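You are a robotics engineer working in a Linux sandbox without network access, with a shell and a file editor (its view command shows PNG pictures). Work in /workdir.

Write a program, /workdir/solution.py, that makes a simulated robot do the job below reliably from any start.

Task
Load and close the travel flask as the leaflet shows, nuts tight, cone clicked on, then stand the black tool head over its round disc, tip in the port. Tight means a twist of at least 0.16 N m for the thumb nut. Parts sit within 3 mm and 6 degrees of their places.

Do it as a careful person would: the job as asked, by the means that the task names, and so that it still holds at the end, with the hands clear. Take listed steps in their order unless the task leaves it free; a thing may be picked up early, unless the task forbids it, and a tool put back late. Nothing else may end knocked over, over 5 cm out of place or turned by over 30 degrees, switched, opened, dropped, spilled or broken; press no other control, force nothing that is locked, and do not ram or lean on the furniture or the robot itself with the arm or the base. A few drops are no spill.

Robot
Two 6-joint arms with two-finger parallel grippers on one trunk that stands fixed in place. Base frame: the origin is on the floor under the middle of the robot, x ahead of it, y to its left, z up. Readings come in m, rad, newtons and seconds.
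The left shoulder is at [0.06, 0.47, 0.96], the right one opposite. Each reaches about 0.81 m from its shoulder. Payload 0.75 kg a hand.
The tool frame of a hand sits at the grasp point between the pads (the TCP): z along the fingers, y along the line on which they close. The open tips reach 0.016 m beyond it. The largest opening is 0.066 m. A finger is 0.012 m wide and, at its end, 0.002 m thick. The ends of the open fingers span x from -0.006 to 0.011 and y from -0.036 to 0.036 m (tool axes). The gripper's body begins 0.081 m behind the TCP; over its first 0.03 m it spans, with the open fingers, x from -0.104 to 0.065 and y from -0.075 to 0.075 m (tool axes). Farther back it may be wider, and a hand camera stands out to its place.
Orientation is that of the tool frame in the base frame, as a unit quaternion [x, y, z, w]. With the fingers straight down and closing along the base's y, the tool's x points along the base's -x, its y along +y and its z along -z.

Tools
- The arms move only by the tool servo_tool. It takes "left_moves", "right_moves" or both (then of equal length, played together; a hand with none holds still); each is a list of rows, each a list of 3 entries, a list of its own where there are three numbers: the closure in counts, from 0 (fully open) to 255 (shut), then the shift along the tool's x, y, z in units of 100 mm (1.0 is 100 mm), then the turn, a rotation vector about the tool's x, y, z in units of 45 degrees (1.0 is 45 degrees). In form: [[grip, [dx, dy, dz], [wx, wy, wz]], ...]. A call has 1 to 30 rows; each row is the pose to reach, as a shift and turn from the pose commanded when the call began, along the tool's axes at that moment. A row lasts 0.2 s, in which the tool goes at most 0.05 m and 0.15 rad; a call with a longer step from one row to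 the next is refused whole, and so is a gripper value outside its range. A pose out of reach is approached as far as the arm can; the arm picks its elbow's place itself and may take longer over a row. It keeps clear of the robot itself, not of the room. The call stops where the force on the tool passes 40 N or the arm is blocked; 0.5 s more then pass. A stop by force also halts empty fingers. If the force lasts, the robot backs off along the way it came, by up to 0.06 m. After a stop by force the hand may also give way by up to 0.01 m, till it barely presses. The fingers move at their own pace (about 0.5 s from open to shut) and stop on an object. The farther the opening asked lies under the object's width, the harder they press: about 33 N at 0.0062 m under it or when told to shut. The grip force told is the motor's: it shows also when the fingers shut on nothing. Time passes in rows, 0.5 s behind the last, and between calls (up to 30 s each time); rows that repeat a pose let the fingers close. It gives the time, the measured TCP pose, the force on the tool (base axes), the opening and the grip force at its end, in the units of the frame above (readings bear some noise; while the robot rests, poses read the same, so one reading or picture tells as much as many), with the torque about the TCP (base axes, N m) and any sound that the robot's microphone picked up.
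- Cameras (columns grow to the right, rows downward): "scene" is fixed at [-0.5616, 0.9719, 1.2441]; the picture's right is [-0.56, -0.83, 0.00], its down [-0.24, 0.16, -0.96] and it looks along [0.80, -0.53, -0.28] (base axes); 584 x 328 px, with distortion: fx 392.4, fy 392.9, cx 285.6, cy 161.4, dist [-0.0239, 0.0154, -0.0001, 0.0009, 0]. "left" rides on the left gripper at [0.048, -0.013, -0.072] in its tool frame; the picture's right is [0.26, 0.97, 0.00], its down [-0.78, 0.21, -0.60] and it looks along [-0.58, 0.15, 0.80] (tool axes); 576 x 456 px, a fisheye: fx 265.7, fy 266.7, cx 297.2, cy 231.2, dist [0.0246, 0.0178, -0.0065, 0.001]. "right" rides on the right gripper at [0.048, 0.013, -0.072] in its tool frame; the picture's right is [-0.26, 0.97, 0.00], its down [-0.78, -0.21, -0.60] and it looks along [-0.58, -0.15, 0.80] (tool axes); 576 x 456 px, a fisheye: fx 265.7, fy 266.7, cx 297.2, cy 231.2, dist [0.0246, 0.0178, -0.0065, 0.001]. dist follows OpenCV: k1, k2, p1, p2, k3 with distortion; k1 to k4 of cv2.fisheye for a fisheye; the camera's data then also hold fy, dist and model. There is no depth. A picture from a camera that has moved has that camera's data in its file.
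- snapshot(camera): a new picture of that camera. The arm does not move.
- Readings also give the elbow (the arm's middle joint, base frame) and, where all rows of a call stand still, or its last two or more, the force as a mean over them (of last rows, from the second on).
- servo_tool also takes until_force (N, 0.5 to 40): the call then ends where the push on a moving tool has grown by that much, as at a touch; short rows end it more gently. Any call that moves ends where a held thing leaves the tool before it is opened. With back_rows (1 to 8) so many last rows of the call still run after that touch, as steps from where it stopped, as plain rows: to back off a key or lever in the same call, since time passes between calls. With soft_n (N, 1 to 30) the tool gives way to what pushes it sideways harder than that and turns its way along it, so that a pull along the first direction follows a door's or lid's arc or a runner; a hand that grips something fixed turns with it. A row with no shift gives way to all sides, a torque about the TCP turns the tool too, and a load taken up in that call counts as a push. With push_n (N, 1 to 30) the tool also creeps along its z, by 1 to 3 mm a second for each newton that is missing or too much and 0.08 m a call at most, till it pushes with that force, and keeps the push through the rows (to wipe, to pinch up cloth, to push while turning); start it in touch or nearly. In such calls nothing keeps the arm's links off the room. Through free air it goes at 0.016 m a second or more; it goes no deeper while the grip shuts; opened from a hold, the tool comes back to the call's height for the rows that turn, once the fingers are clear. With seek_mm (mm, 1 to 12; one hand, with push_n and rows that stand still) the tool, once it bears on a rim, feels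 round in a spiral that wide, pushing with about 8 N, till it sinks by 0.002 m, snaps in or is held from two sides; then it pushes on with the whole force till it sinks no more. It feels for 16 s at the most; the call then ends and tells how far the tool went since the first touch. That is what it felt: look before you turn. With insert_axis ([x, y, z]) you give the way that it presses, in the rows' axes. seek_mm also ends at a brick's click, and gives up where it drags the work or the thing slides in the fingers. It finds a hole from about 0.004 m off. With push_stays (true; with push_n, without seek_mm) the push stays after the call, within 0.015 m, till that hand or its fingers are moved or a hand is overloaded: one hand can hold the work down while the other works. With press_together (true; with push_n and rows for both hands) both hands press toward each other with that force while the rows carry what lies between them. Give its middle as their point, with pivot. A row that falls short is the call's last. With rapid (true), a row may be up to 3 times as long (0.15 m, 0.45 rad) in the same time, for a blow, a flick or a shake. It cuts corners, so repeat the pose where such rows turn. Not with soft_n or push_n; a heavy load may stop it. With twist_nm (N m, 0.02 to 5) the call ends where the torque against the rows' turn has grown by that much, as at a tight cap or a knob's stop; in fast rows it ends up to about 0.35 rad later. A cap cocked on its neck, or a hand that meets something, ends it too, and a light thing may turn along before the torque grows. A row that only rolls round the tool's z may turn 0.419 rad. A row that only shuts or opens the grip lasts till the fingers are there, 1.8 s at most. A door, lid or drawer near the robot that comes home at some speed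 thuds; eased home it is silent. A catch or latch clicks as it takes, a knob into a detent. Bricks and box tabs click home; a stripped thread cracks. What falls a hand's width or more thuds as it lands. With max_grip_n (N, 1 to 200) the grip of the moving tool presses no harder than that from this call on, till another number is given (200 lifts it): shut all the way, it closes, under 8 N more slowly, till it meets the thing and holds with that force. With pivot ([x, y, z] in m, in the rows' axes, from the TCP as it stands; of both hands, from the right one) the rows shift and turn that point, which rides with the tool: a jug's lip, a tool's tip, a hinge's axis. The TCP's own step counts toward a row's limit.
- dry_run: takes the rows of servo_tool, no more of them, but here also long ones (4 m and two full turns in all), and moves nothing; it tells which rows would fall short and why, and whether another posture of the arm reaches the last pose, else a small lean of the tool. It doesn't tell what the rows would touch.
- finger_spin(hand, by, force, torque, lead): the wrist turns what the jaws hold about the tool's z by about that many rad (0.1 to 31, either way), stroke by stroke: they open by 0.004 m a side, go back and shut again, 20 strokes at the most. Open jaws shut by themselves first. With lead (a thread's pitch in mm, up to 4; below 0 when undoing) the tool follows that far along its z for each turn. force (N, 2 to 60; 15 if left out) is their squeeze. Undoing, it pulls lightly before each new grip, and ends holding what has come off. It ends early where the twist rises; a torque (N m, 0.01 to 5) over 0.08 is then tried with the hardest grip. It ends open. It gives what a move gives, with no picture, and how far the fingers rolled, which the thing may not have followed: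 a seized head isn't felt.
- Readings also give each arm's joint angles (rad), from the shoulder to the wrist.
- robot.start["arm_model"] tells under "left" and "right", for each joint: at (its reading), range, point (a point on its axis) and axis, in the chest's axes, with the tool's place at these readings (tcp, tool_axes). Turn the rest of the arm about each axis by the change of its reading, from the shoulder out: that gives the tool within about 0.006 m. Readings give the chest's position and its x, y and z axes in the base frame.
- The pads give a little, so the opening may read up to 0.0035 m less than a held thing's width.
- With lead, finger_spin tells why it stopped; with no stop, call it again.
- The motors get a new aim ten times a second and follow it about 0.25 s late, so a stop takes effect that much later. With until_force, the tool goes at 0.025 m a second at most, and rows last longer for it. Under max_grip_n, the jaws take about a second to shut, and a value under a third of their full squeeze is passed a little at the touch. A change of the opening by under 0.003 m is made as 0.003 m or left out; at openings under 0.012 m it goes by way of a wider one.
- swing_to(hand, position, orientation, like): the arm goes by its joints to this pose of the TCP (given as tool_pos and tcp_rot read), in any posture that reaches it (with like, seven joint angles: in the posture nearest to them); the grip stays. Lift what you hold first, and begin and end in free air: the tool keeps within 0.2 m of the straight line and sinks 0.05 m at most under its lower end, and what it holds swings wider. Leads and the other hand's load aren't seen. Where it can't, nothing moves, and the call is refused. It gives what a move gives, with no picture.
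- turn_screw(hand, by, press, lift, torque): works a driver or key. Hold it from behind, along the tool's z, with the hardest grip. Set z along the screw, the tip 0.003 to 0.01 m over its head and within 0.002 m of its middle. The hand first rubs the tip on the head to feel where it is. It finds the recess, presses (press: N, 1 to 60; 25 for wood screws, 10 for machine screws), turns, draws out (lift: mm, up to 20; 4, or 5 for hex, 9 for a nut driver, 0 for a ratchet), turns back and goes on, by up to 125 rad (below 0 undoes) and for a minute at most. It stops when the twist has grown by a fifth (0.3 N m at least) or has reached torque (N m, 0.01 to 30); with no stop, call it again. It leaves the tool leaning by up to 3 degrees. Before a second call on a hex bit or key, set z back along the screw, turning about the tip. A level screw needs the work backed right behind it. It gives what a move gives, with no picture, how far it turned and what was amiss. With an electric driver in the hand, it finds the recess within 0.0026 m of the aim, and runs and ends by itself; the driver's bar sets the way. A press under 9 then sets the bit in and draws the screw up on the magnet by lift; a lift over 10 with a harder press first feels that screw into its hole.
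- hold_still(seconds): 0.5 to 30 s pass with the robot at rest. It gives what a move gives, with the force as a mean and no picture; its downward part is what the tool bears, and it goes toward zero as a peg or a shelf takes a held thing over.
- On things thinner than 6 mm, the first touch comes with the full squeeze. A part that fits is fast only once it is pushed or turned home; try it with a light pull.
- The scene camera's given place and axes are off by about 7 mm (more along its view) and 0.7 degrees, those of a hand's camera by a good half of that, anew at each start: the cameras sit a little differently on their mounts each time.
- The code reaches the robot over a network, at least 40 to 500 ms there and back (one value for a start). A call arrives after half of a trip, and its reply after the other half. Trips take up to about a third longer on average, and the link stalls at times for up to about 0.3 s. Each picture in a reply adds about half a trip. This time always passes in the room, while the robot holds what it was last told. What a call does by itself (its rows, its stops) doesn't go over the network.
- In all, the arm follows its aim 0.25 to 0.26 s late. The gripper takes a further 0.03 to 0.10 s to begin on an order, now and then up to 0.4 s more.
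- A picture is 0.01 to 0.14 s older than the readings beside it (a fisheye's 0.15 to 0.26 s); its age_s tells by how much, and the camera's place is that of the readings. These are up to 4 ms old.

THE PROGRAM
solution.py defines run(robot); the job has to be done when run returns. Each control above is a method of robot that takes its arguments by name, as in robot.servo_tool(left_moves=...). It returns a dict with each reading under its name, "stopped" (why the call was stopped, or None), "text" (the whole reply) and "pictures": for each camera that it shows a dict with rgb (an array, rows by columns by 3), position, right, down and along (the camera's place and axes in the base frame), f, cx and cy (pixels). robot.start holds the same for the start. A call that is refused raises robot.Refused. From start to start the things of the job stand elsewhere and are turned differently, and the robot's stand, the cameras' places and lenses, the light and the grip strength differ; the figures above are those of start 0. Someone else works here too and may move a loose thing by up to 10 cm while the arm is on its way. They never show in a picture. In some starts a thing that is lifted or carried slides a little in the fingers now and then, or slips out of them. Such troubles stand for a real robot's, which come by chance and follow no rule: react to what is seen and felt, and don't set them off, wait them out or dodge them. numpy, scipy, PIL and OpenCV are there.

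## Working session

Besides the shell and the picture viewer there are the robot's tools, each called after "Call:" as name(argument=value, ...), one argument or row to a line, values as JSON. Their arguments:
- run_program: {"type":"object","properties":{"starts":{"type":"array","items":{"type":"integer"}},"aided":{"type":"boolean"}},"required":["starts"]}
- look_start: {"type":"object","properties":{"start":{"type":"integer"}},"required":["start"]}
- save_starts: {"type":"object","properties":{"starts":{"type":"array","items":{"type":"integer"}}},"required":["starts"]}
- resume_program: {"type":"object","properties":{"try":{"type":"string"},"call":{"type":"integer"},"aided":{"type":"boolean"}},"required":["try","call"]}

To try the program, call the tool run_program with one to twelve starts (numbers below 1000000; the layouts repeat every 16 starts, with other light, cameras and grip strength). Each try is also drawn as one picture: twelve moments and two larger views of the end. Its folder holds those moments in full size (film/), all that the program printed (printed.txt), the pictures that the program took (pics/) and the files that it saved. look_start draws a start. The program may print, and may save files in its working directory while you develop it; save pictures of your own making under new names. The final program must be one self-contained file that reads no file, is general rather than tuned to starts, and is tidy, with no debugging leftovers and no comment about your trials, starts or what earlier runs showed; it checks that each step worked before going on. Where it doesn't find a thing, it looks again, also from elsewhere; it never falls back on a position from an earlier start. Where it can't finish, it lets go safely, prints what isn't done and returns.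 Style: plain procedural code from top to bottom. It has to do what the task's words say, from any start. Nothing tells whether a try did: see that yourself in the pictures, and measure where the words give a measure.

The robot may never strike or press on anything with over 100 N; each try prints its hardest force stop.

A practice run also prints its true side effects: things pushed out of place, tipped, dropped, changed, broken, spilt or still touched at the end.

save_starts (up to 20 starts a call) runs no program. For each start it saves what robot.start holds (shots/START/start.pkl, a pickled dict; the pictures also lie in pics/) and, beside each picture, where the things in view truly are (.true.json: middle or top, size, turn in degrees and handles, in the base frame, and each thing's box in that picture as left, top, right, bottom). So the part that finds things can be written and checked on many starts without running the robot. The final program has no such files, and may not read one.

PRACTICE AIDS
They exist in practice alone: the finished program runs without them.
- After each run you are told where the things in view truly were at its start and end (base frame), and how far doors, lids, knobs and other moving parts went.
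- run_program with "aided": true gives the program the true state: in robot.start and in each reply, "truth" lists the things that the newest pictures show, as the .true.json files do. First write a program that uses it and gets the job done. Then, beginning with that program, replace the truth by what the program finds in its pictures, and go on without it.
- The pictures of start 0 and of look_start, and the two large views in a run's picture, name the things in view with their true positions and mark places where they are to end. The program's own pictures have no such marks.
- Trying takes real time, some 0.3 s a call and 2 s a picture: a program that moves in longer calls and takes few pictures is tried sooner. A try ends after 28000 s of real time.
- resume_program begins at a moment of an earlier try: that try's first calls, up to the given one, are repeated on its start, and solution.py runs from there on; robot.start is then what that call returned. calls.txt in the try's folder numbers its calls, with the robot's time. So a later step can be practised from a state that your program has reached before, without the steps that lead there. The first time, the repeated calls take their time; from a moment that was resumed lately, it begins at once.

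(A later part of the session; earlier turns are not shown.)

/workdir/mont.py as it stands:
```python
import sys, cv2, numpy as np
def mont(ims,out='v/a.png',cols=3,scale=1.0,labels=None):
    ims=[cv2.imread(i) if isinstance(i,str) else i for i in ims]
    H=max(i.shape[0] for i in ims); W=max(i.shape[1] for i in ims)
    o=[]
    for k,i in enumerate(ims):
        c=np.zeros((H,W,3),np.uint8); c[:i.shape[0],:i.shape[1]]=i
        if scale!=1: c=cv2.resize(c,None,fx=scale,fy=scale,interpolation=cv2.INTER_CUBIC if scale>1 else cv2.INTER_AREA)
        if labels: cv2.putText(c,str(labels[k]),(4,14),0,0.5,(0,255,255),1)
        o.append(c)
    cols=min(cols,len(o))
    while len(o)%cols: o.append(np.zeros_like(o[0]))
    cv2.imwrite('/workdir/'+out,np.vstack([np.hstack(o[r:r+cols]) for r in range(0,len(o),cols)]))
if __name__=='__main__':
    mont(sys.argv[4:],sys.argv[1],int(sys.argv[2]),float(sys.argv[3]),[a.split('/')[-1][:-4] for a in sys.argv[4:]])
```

View /workdir/v/a.png

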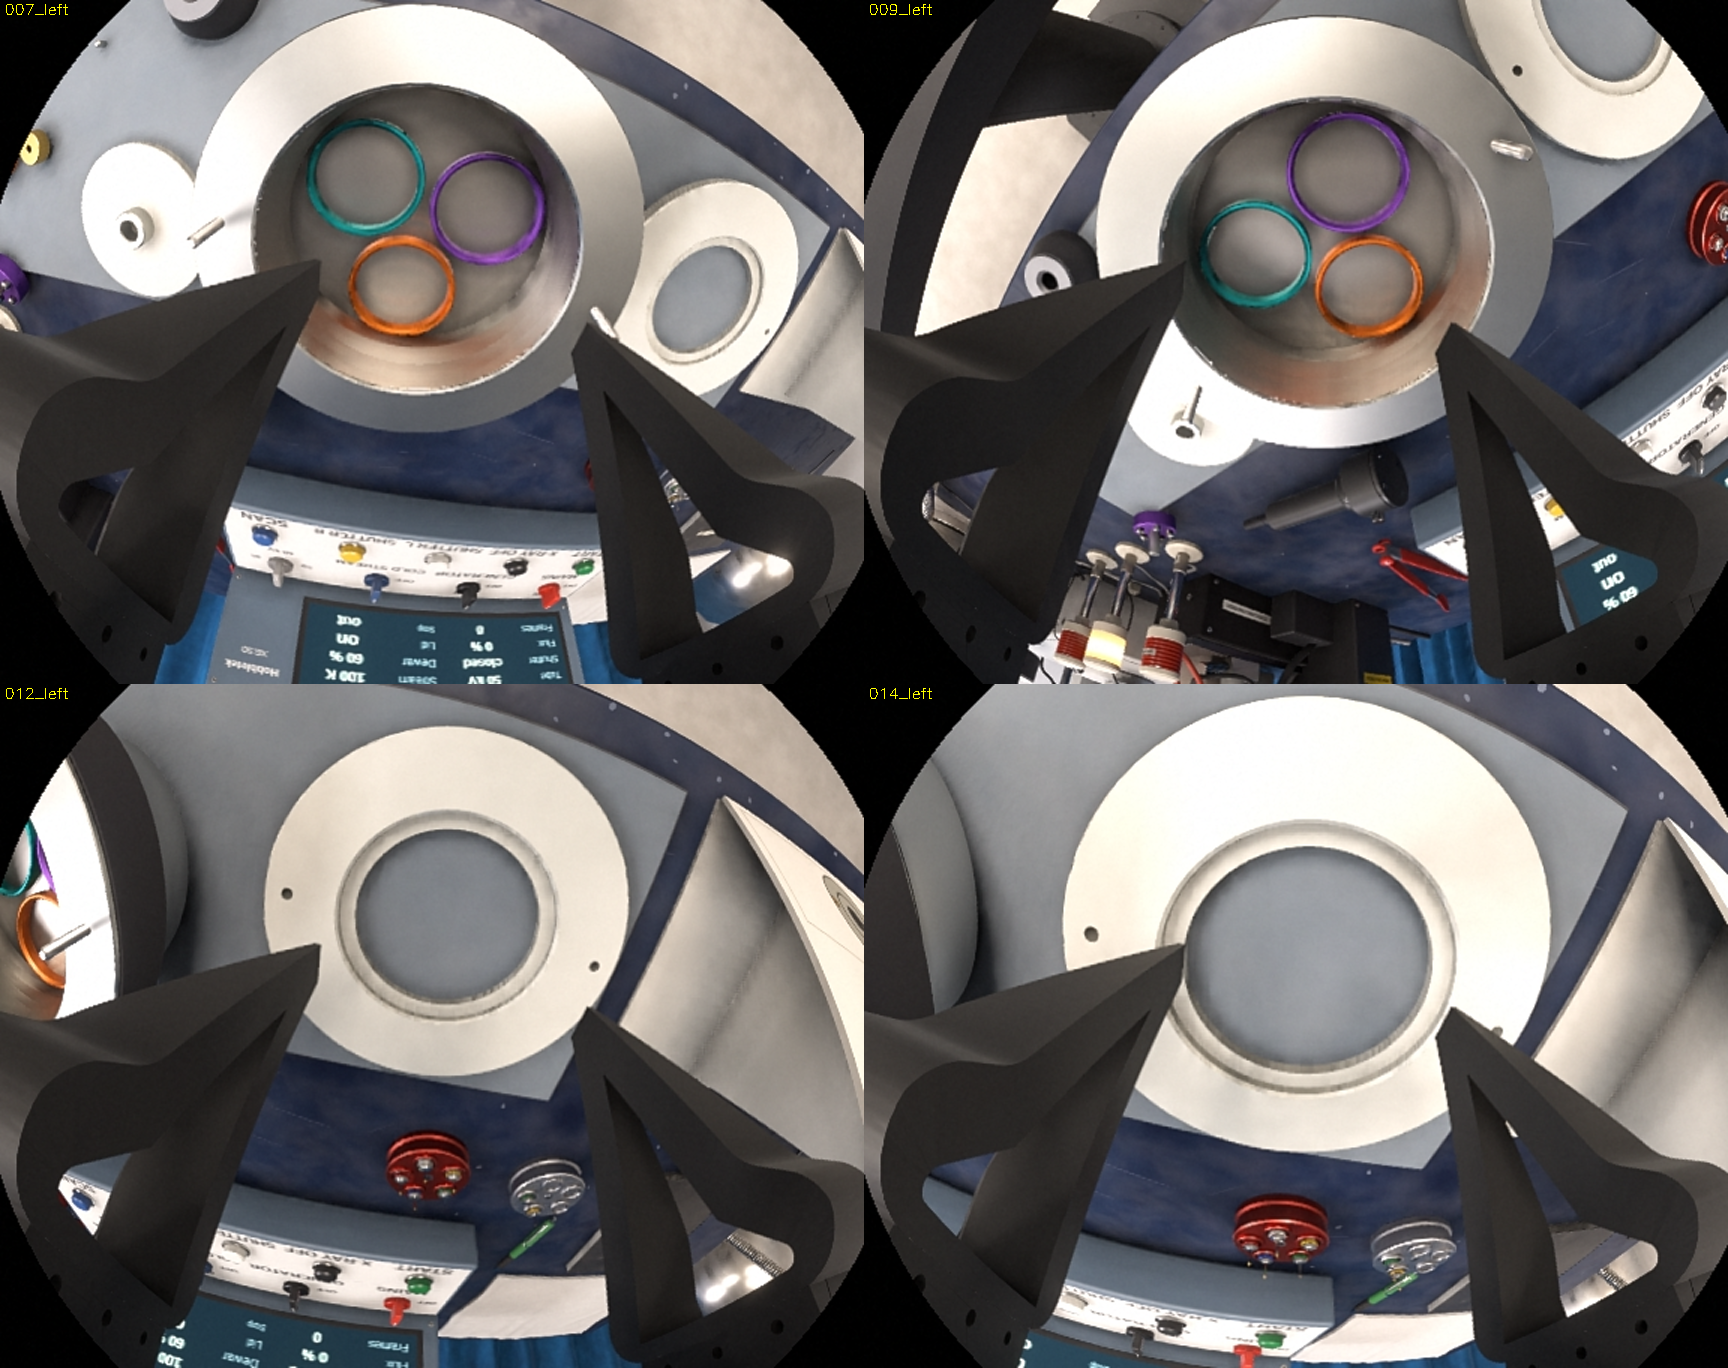

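View /workdir/v/b.png

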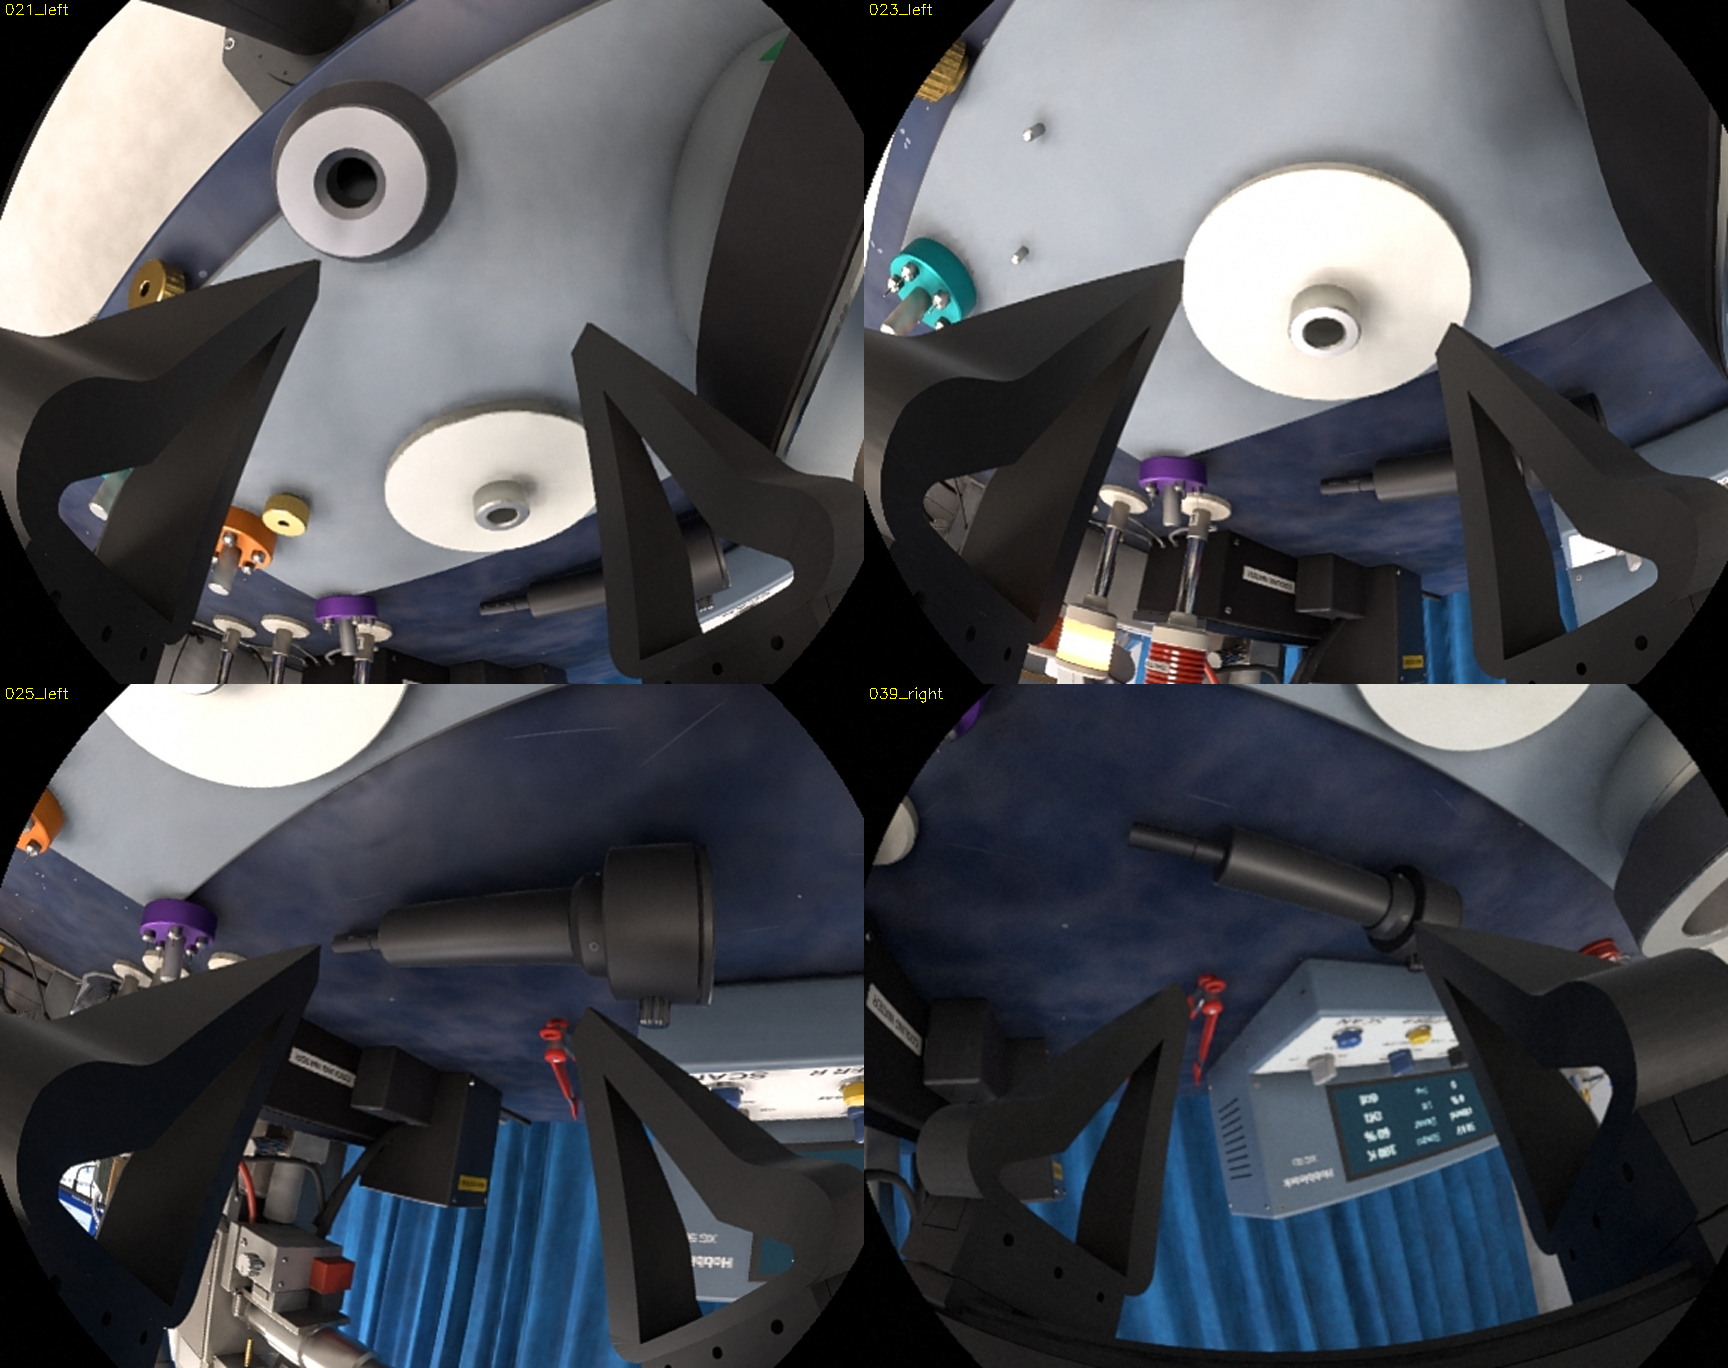

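View /workdir/v/c.png

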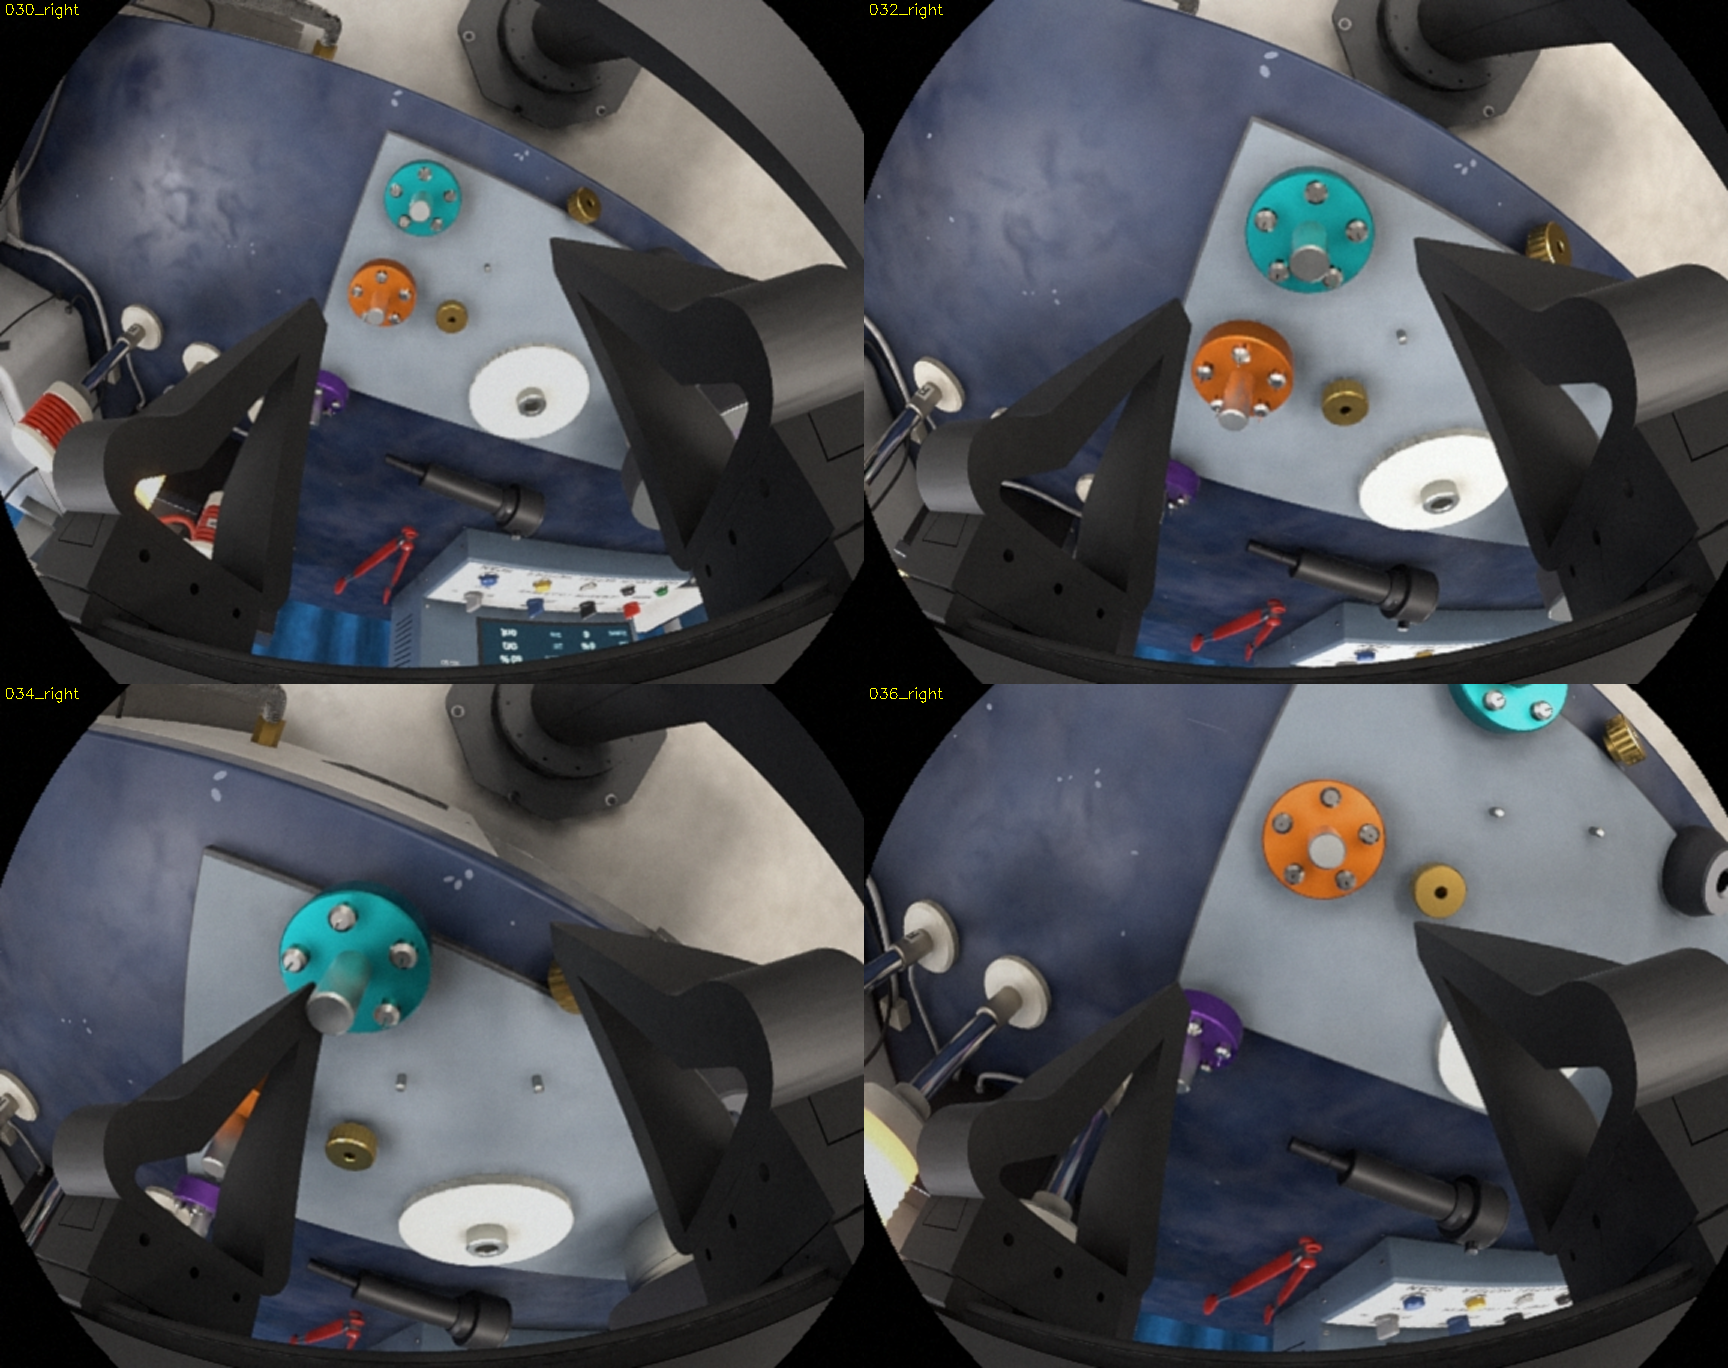

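```bash
cd /workdir
cat > geo.py <<'EOF'
import numpy as np, cv2, pickle
from scipy.spatial.transform import Rotation as Rot
np.set_printoptions(precision=4,suppress=True,linewidth=200)
def pose(R=None,p=(0,0,0)):
    T=np.eye(4)
    if R is not None: T[:3,:3]=R
    T[:3,3]=p
    return T
def inv(T): return pose(T[:3,:3].T,-T[:3,:3].T@T[:3,3])
def rv(v): return cv2.Rodrigues(np.asarray(v,float))[0]
def logR(R): return Rot.from_matrix(R).as_rotvec()
def app(T,P): return np.asarray(P)@T[:3,:3].T+T[:3,3]
def nudge(x): return pose(rv(x[3:6]),x[:3])
def campose(p):
    R=np.array([p['right'],p['down'],p['along']]).T
    u,_,v=np.linalg.svd(R)
    return pose(u@v,p['position'])
def toolpose(r,h): return pose(Rot.from_quat(r[h+'_tcp_rot']).as_matrix(),r[h+'_tool_pos'])
K=(265.7,266.7,297.2,231.2); D=(0.0246,0.0178,-0.0065,0.001)
def proj(Pc):
    r=np.hypot(Pc[...,0],Pc[...,1])+1e-12
    t=np.arctan2(r,Pc[...,2]); t2=t*t
    d=t*(1+t2*(D[0]+t2*(D[1]+t2*(D[2]+t2*D[3]))))/r
    return np.stack([K[0]*d*Pc[...,0]+K[2],K[1]*d*Pc[...,1]+K[3]],-1)
def rays(uv):
    uv=np.asarray(uv,float)
    x=(uv[...,0]-K[2])/K[0]; y=(uv[...,1]-K[3])/K[1]
    d=np.hypot(x,y)+1e-12; t=d.copy()
    for _ in range(12):
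        t2=t*t
        t=d/(1+t2*(D[0]+t2*(D[1]+t2*(D[2]+t2*D[3]))))
    s=np.sin(t)/d
    return np.stack([x*s,y*s,np.cos(t)],-1)
def circle(c,r,n=72):
    a=np.arange(n)*2*np.pi/n
    return np.c_[c[0]+r*np.cos(a),c[1]+r*np.sin(a),np.full(n,c[2])], np.c_[-np.sin(a),np.cos(a),0*a]
def line(a,b,n=40):
    a=np.array(a,float);b=np.array(b,float); t=(np.arange(n)[:,None]+.5)/n
    return a+(b-a)*t, np.tile((b-a)/np.linalg.norm(b-a),(n,1))
def draw(im,T,P,col=(0,255,0),s=1,rad=1):
    for u in proj(app(inv(T),P)):
        if abs(u).max()<2000: cv2.circle(im,(int(round(((u[0]+.5)*s-.5)*16)),int(round(((u[1]+.5)*s-.5)*16))),int(rad*16),col,-1,cv2.LINE_AA,4)
def big(rgb,s): return cv2.resize(np.ascontiguousarray(rgb[...,::-1]),None,fx=s,fy=s,interpolation=cv2.INTER_CUBIC)
EOF
python3 - <<'EOF'
import sys; sys.path.insert(0,'/workdir')
from geo import *; from mont import mont
log=pickle.load(open('/workdir/runs/004_start3/log.pkl','rb'))
sn=[r for t,r in log if t=='snap']
print(sn[1].keys()); print(sn[1]['text'])
ims=[]
for i in [2,3,4,14]:
    r=sn[i]; p=list(r['pictures'].values())[0]; T=campose(p); im=big(p['rgb'],1)
    C=[circle((.415,.18,.90),.098),circle((.415,.18,.90),.065),circle((.415,.405,.82),.094),circle((.46,-.005,.813),.055),line((.305,-.2,.808),(.305,.51,.808)),line((.525,-.2,.808),(.525,.51,.808)),line((.305,-.2,.808),(.525,-.2,.808)),line((.305,.51,.808),(.525,.51,.808))]
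    for P,_ in C: draw(im,T,P)
    ims.append(im)
mont(ims,cols=2)
EOF
```

```text
dict_keys(['stopped', 'text', 'taken', 'truth', 'pictures'])
taken
```

View /workdir/v/a.png

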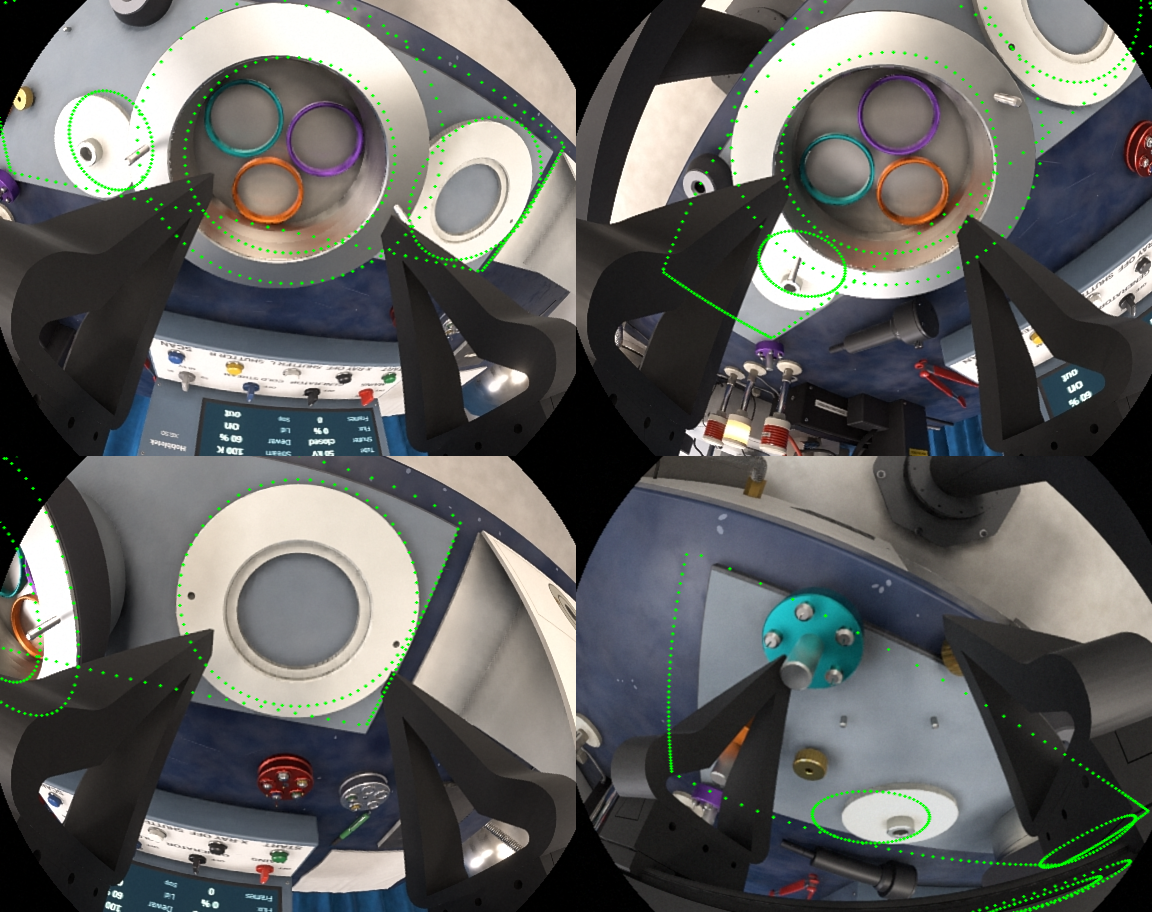

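```bash
cd /workdir; cat > meas.py <<'EOF'
from geo import *
from mont import mont
from scipy.optimize import least_squares
from scipy.ndimage import map_coordinates
def prep(rgb): return cv2.GaussianBlur(np.sqrt(rgb.astype(np.float32)/255),(0,0),0.7)
def profiles(img,uv,n,reach,step=0.5):
    d=np.arange(-reach,reach+1e-6,step)
    t=np.c_[-n[:,1],n[:,0]]
    acc=0
    for k in(-1,0,1):
        q=(uv[:,None]+n[:,None]*d[None,:,None]+k*t[:,None]).astype(np.float32)
        acc=acc+cv2.remap(img,q[...,0],q[...,1],cv2.INTER_LINEAR,borderMode=cv2.BORDER_REPLICATE)
    g=np.gradient(acc/3,step,axis=1)
    return d,g
def uvn(T,P,Tn):
    Ti=inv(T); uv=proj(app(Ti,P)); t=proj(app(Ti,P+1e-4*Tn))-uv
    t/=np.linalg.norm(t,axis=1,keepdims=True)+1e-12
    return uv,np.c_[t[:,1],-t[:,0]]
def hidden(c,P,cyls):
    # cyls: (x,y,z0,z1,r) upright solid cylinders
    h=np.zeros(len(P),bool); d=c-P; L=np.linalg.norm(d,axis=1); d=d/L[:,None]
    for x,y,z0,z1,r in cyls:
        o=P[:,:2]-(x,y); a=(d[:,:2]**2).sum(1)+1e-12; b=(o*d[:,:2]).sum(1); q=b*b-a*((o*o).sum(1)-r*r)
        s=np.sqrt(np.maximum(q,0)); ta,tb=(z0-P[:,2])/d[:,2],(z1-P[:,2])/d[:,2]
        lo=np.maximum(np.maximum((-b-s)/a,np.minimum(ta,tb)),0.002); hi=np.minimum(np.minimum((-b+s)/a,np.maximum(ta,tb)),L)
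        h|=(q>0)&(hi>lo)
    return h
def inmask(mask,uv):
    u=np.round(uv).astype(int); ok=(u[:,0]>3)&(u[:,0]<572)&(u[:,1]>3)&(u[:,1]<452)
    ok[ok]=mask[u[ok,1],u[ok,0]]
    return ok
def staticmask(rgbs):
    m=np.percentile(np.array([r.max(2) for r in rgbs]),85,axis=0)>75
    return cv2.erode(cv2.morphologyEx(m.astype(np.uint8),cv2.MORPH_OPEN,np.ones((5,5))),np.ones((9,9)))>0
def pick(img,uv,n,reach):
    d,g=profiles(img,uv,n,reach+1); s=np.linalg.norm(g,axis=2)
    w=s*np.exp(-.5*(d/reach)**2); pk=(s[:,1:-1]>=s[:,:-2])&(s[:,1:-1]>s[:,2:])
    k=np.argmax(w[:,1:-1]*pk,1)+1; i=np.arange(len(uv))
    a,b,c=s[i,k-1],s[i,k],s[i,k+1]
    off=d[k]+.5*np.clip(.5*(a-c)/(a-2*b+c-1e-9),-1,1)
    return off,b*pk[i,k-1]
def coarse(img,T,P,Tn,sp=.008,sr=.05,reach=45,seed=0):
    rng=np.random.default_rng(seed)
    uv,n=uvn(T,P,Tn); d,g=profiles(img,uv,n,reach,1); s=np.minimum(np.linalg.norm(g,axis=2),.06)
    J=np.stack([((proj(app(inv(T@nudge(1e-5*e)),P))-uv)*n).sum(1)/1e-5 for e in np.eye(6)],1)
    sg=np.array([sp]*3+[sr]*3); mu=np.zeros(6); C=np.diag(sg**2); i=np.arange(len(P))
    for b in(5,4,3,2.5,2,1.5,1,1):
        S=cv2.GaussianBlur(s,(0,1),b)
        X=rng.multivariate_normal(mu,C,3000)
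        sc=S[i,np.clip(np.round(X@J.T+reach).astype(int),0,len(d)-1)].mean(1)/.06-.002*((X/sg)**2).sum(1)
        top=X[np.argsort(-sc)[:60]]; mu=top.mean(0); C=np.cov(top.T)*1.5
    return T@nudge(mu)
def bundle(views,model,par,free,iters=6,reach=4,fixcam=False,verbose=True):
    # model(par,cam)-> dict name:(P,Tn,vis)
    for it in range(iters):
        obs=[]
        for v in views:
            M=model(par,v['T'][:3,3],v); P=np.vstack([m[0] for m in M.values()]); Tn=np.vstack([m[1] for m in M.values()]); vis=np.concatenate([m[2] for m in M.values()])
            nm=np.concatenate([[k]*len(m[0]) for k,m in M.items()])
            uv,n=uvn(v['T'],P,Tn); ok=vis&inmask(v['mask'],uv)
            if ok.sum()==0: obs.append((ok,uv[ok],n[ok],nm[ok])); continue
            off,s=pick(v['img'],uv[ok],n[ok],reach if it<iters-2 else 2)
            g=s>.008; idx=np.where(ok)[0][g]
            obs.append((idx,uv[idx]+n[idx]*off[g,None],n[idx],nm[idx]))
        def res(v,o,p,x):
            M=model(p,v['T'][:3,3],v); P=np.vstack([m[0] for m in M.values()])[o[0]]
            return ((proj(app(inv(v['T']@nudge(x)),P))-o[1])*o[2]).sum(1)
        nf=len(free); N=nf+6*len(views); H=np.eye(N)*(1/.02**2); g=np.zeros(N); allr=[]
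        for k,(v,o) in enumerate(zip(views,obs)):
            r=res(v,o,par,np.zeros(6)); J=np.zeros((len(r),N))
            for j,f in enumerate(free): J[:,j]=(res(v,o,{**par,f:par[f]+1e-5},np.zeros(6))-r)/1e-5
            if not fixcam:
              for j in range(6): J[:,nf+6*k+j]=(res(v,o,par,1e-5*np.eye(6)[j])-r)/1e-5
            c=max(.5,reach*.6**it); w=1/(1+(r/c)**2)**2/.3**2
            H+=J.T@(J*w[:,None]); g+=J.T@(w*r); allr.append(r); v['rms']=np.median(abs(r)) if len(r) else 0; v['n']=len(r); v['obs']=o; v['r']=r
        x=-np.linalg.solve(H,g)
        for j,f in enumerate(free): par[f]+=x[j]
        for k,v in enumerate(views): v['T']=v['T']@nudge(x[nf+6*k:nf+6*k+6])
    if verbose:
        sd=np.sqrt(np.diag(np.linalg.inv(H)))
        print(' '.join(f'{f}={par[f]*1000:.2f}({sd[j]*1000:.2f})' for j,f in enumerate(free)))
        r=np.concatenate(allr); nm=np.concatenate([o[3] for o in obs])
        print(' '.join(f'{k}:{np.median(r[nm==k]):+.2f}/{np.median(abs(r[nm==k])):.2f}' for k in np.unique(nm)))
def overlay(v,model,par,s=1.5):
    im=big(v['rgb'],s)
    for k,(P,Tn,vis) in model(par,v['T'][:3,3],v).items(): draw(im,v['T'],P[vis],s=s,rad=.8)
    return im
EOF
cat > m1.py <<'EOF'
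from meas import *
log=pickle.load(open('/workdir/runs/004_start3/log.pkl','rb'))
views=[]
for k,(t,r) in enumerate(log):
    if t=='snap':
        h,p=list(r['pictures'].items())[0]
        views.append(dict(h=h,rgb=p['rgb'],img=prep(p['rgb']),T0=campose(p),T=campose(p),rd=log[k-1][1]))
for h in('left','right'):
    m=staticmask([v['rgb'] for v in views if v['h']==h])
    for v in views:
        if v['h']==h: v['mask']=m
fx,fy=.415,.18
par=dict(zt=.90,ro=.098,ri=.065,lro=.094,lri=.048,lrr=.056,lzr=.816,dr=.055,dz=.812,bx=.305,zr=.826,rr=.028,tx=-.019,ty=-.029,px=-.019,py=.029,ox=.033,oy=0,lx=.415,ly=.405,dx=.46,dy=-.005,fx=fx,fy=fy,rb=.097,zb=.88)
def model(p,c,v=None):
    fx,fy=p['fx'],p['fy']
    occ=[(fx,fy,.808,p['zt']-.001,.08),(fx,fy,.875,p['zt']-.001,.097)]
    M={}
    def add(k,C,o=occ): M[k]=(C[0],C[1],~hidden(c,C[0],o))
    add('fo',circle((fx,fy,p['zt']),p['ro'],120),[]); add('fi',circle((fx,fy,p['zt']),p['ri'],90),[])
    add('lo',circle((p['lx'],p['ly'],.82),p['lro'],100)); add('lr',circle((p['lx'],p['ly'],.82),p['lrr']))
    add('do',circle((p['dx'],p['dy'],p['dz']),p['dr']))
    add('b0',line((.305,-.2,.808),(.305,.51,.808),140)); add('b1',line((.525,-.2,.808),(.525,.51,.808),140))
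    add('b2',line((.305,-.2,.808),(.525,-.2,.808),50)); add('b3',line((.305,.51,.808),(.525,.51,.808),50))
    return M
if __name__=='__main__':
    for v in views:
        for it in range(2):
            M=model(par,v['T'][:3,3]); P=np.vstack([m[0][m[2]] for m in M.values()]); Tn=np.vstack([m[1][m[2]] for m in M.values()])
            ok=inmask(v['mask'],proj(app(inv(v['T']),P)))
            v['T']=coarse(v['img'],v['T'],P[ok],Tn[ok],*((.008,.05,45) if it==0 else (.004,.02,20)))
    bundle(views,model,par,['zt','ro','ri','lro','lrr','dr','dz'],iters=10,reach=6)
    for v in views:
        E=inv(toolpose(v['rd'],v['h']))@v['T']@inv(v['T0'])@toolpose(v['rd'],v['h'])
        print(v['h'],v['n'],round(v['rms'],2),E[:3,3]*1000,np.degrees(logR(E[:3,:3])))
    mont([overlay(v,model,par,1) for v in views[1:17]],cols=4,scale=.8)
    pickle.dump((par,[v['T'] for v in views]),open('m1.pkl','wb'))
EOF
python3 m1.py
```

```text
zt=897.68(0.04) ro=96.75(0.03) ri=68.89(0.02) lro=96.89(0.03) lrr=56.27(0.02) dr=55.45(0.02) dz=817.28(0.04)
b0:+0.22/0.31 b1:-0.07/0.14 b2:+0.06/0.17 b3:-0.01/0.08 do:+0.01/0.15 fi:-0.04/0.23 fo:+0.02/0.29 lo:+0.05/0.28 lr:+0.11/0.40
left 514 0.3 [1.4299 6.3829 8.5714] [-2.0659  1.2647 -1.0912]
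left 574 0.27 [6.7904 1.5826 1.3744] [-1.4441  1.946  -1.4021]
left 473 0.22 [2.1069 3.9512 3.3208] [-1.3139  1.9506 -1.3173]
left 368 0.2 [ 7.6368 -0.1772  5.0123] [ 0.5493  1.939  -2.3883]
left 298 0.26 [ 0.9096 -3.4683  1.8512] [-0.7827  2.2907 -0.3958]
left 229 0.2 [ 2.7871  0.3861 -0.011 ] [-0.248   2.7313 -1.6987]
left 547 0.27 [2.7474 5.5155 6.8846] [-1.1744  1.8133 -1.1873]
left 300 0.29 [9.0473 4.4424 2.7695] [ 0.033   2.6961 -2.0266]
left 147 0.36 [4.888  3.177  0.1756] [-0.0505  2.8238 -1.9449]
left 166 0.11 [14.954  -3.3055  4.4186] [ 0.4766  3.8272 -0.8846]
left 94 0.16 [6.7486 1.8867 0.2774] [-1.0096  2.9138 -0.517 ]
left 526 0.27 [ 0.2941 -1.0352  3.2014] [-0.6998  1.6045 -0.9323]
right 250 0.16 [  3.554    2.9482 -11.87  ] [-0.8975  1.4216  5.4143]
right 186 0.13 [  4.6763   2.2146 -12.4287] [-1.061   1.5895  5.1368]
right 160 0.16 [  4.774   -6.8002 -11.4011] [-0.6572  1.7664  6.1001]
right 120 0.12 [ 5.793   3.0557 -4.4709] [-1.2677  0.3221  4.6147]
right 148 0.14 [ 4.4242 -3.038  -6.1487] [-0.9149  1.5721  5.6993]
right 233 0.14 [-0.0492  3.2085 -8.3655] [-1.0303  0.7406  4.4721]
```

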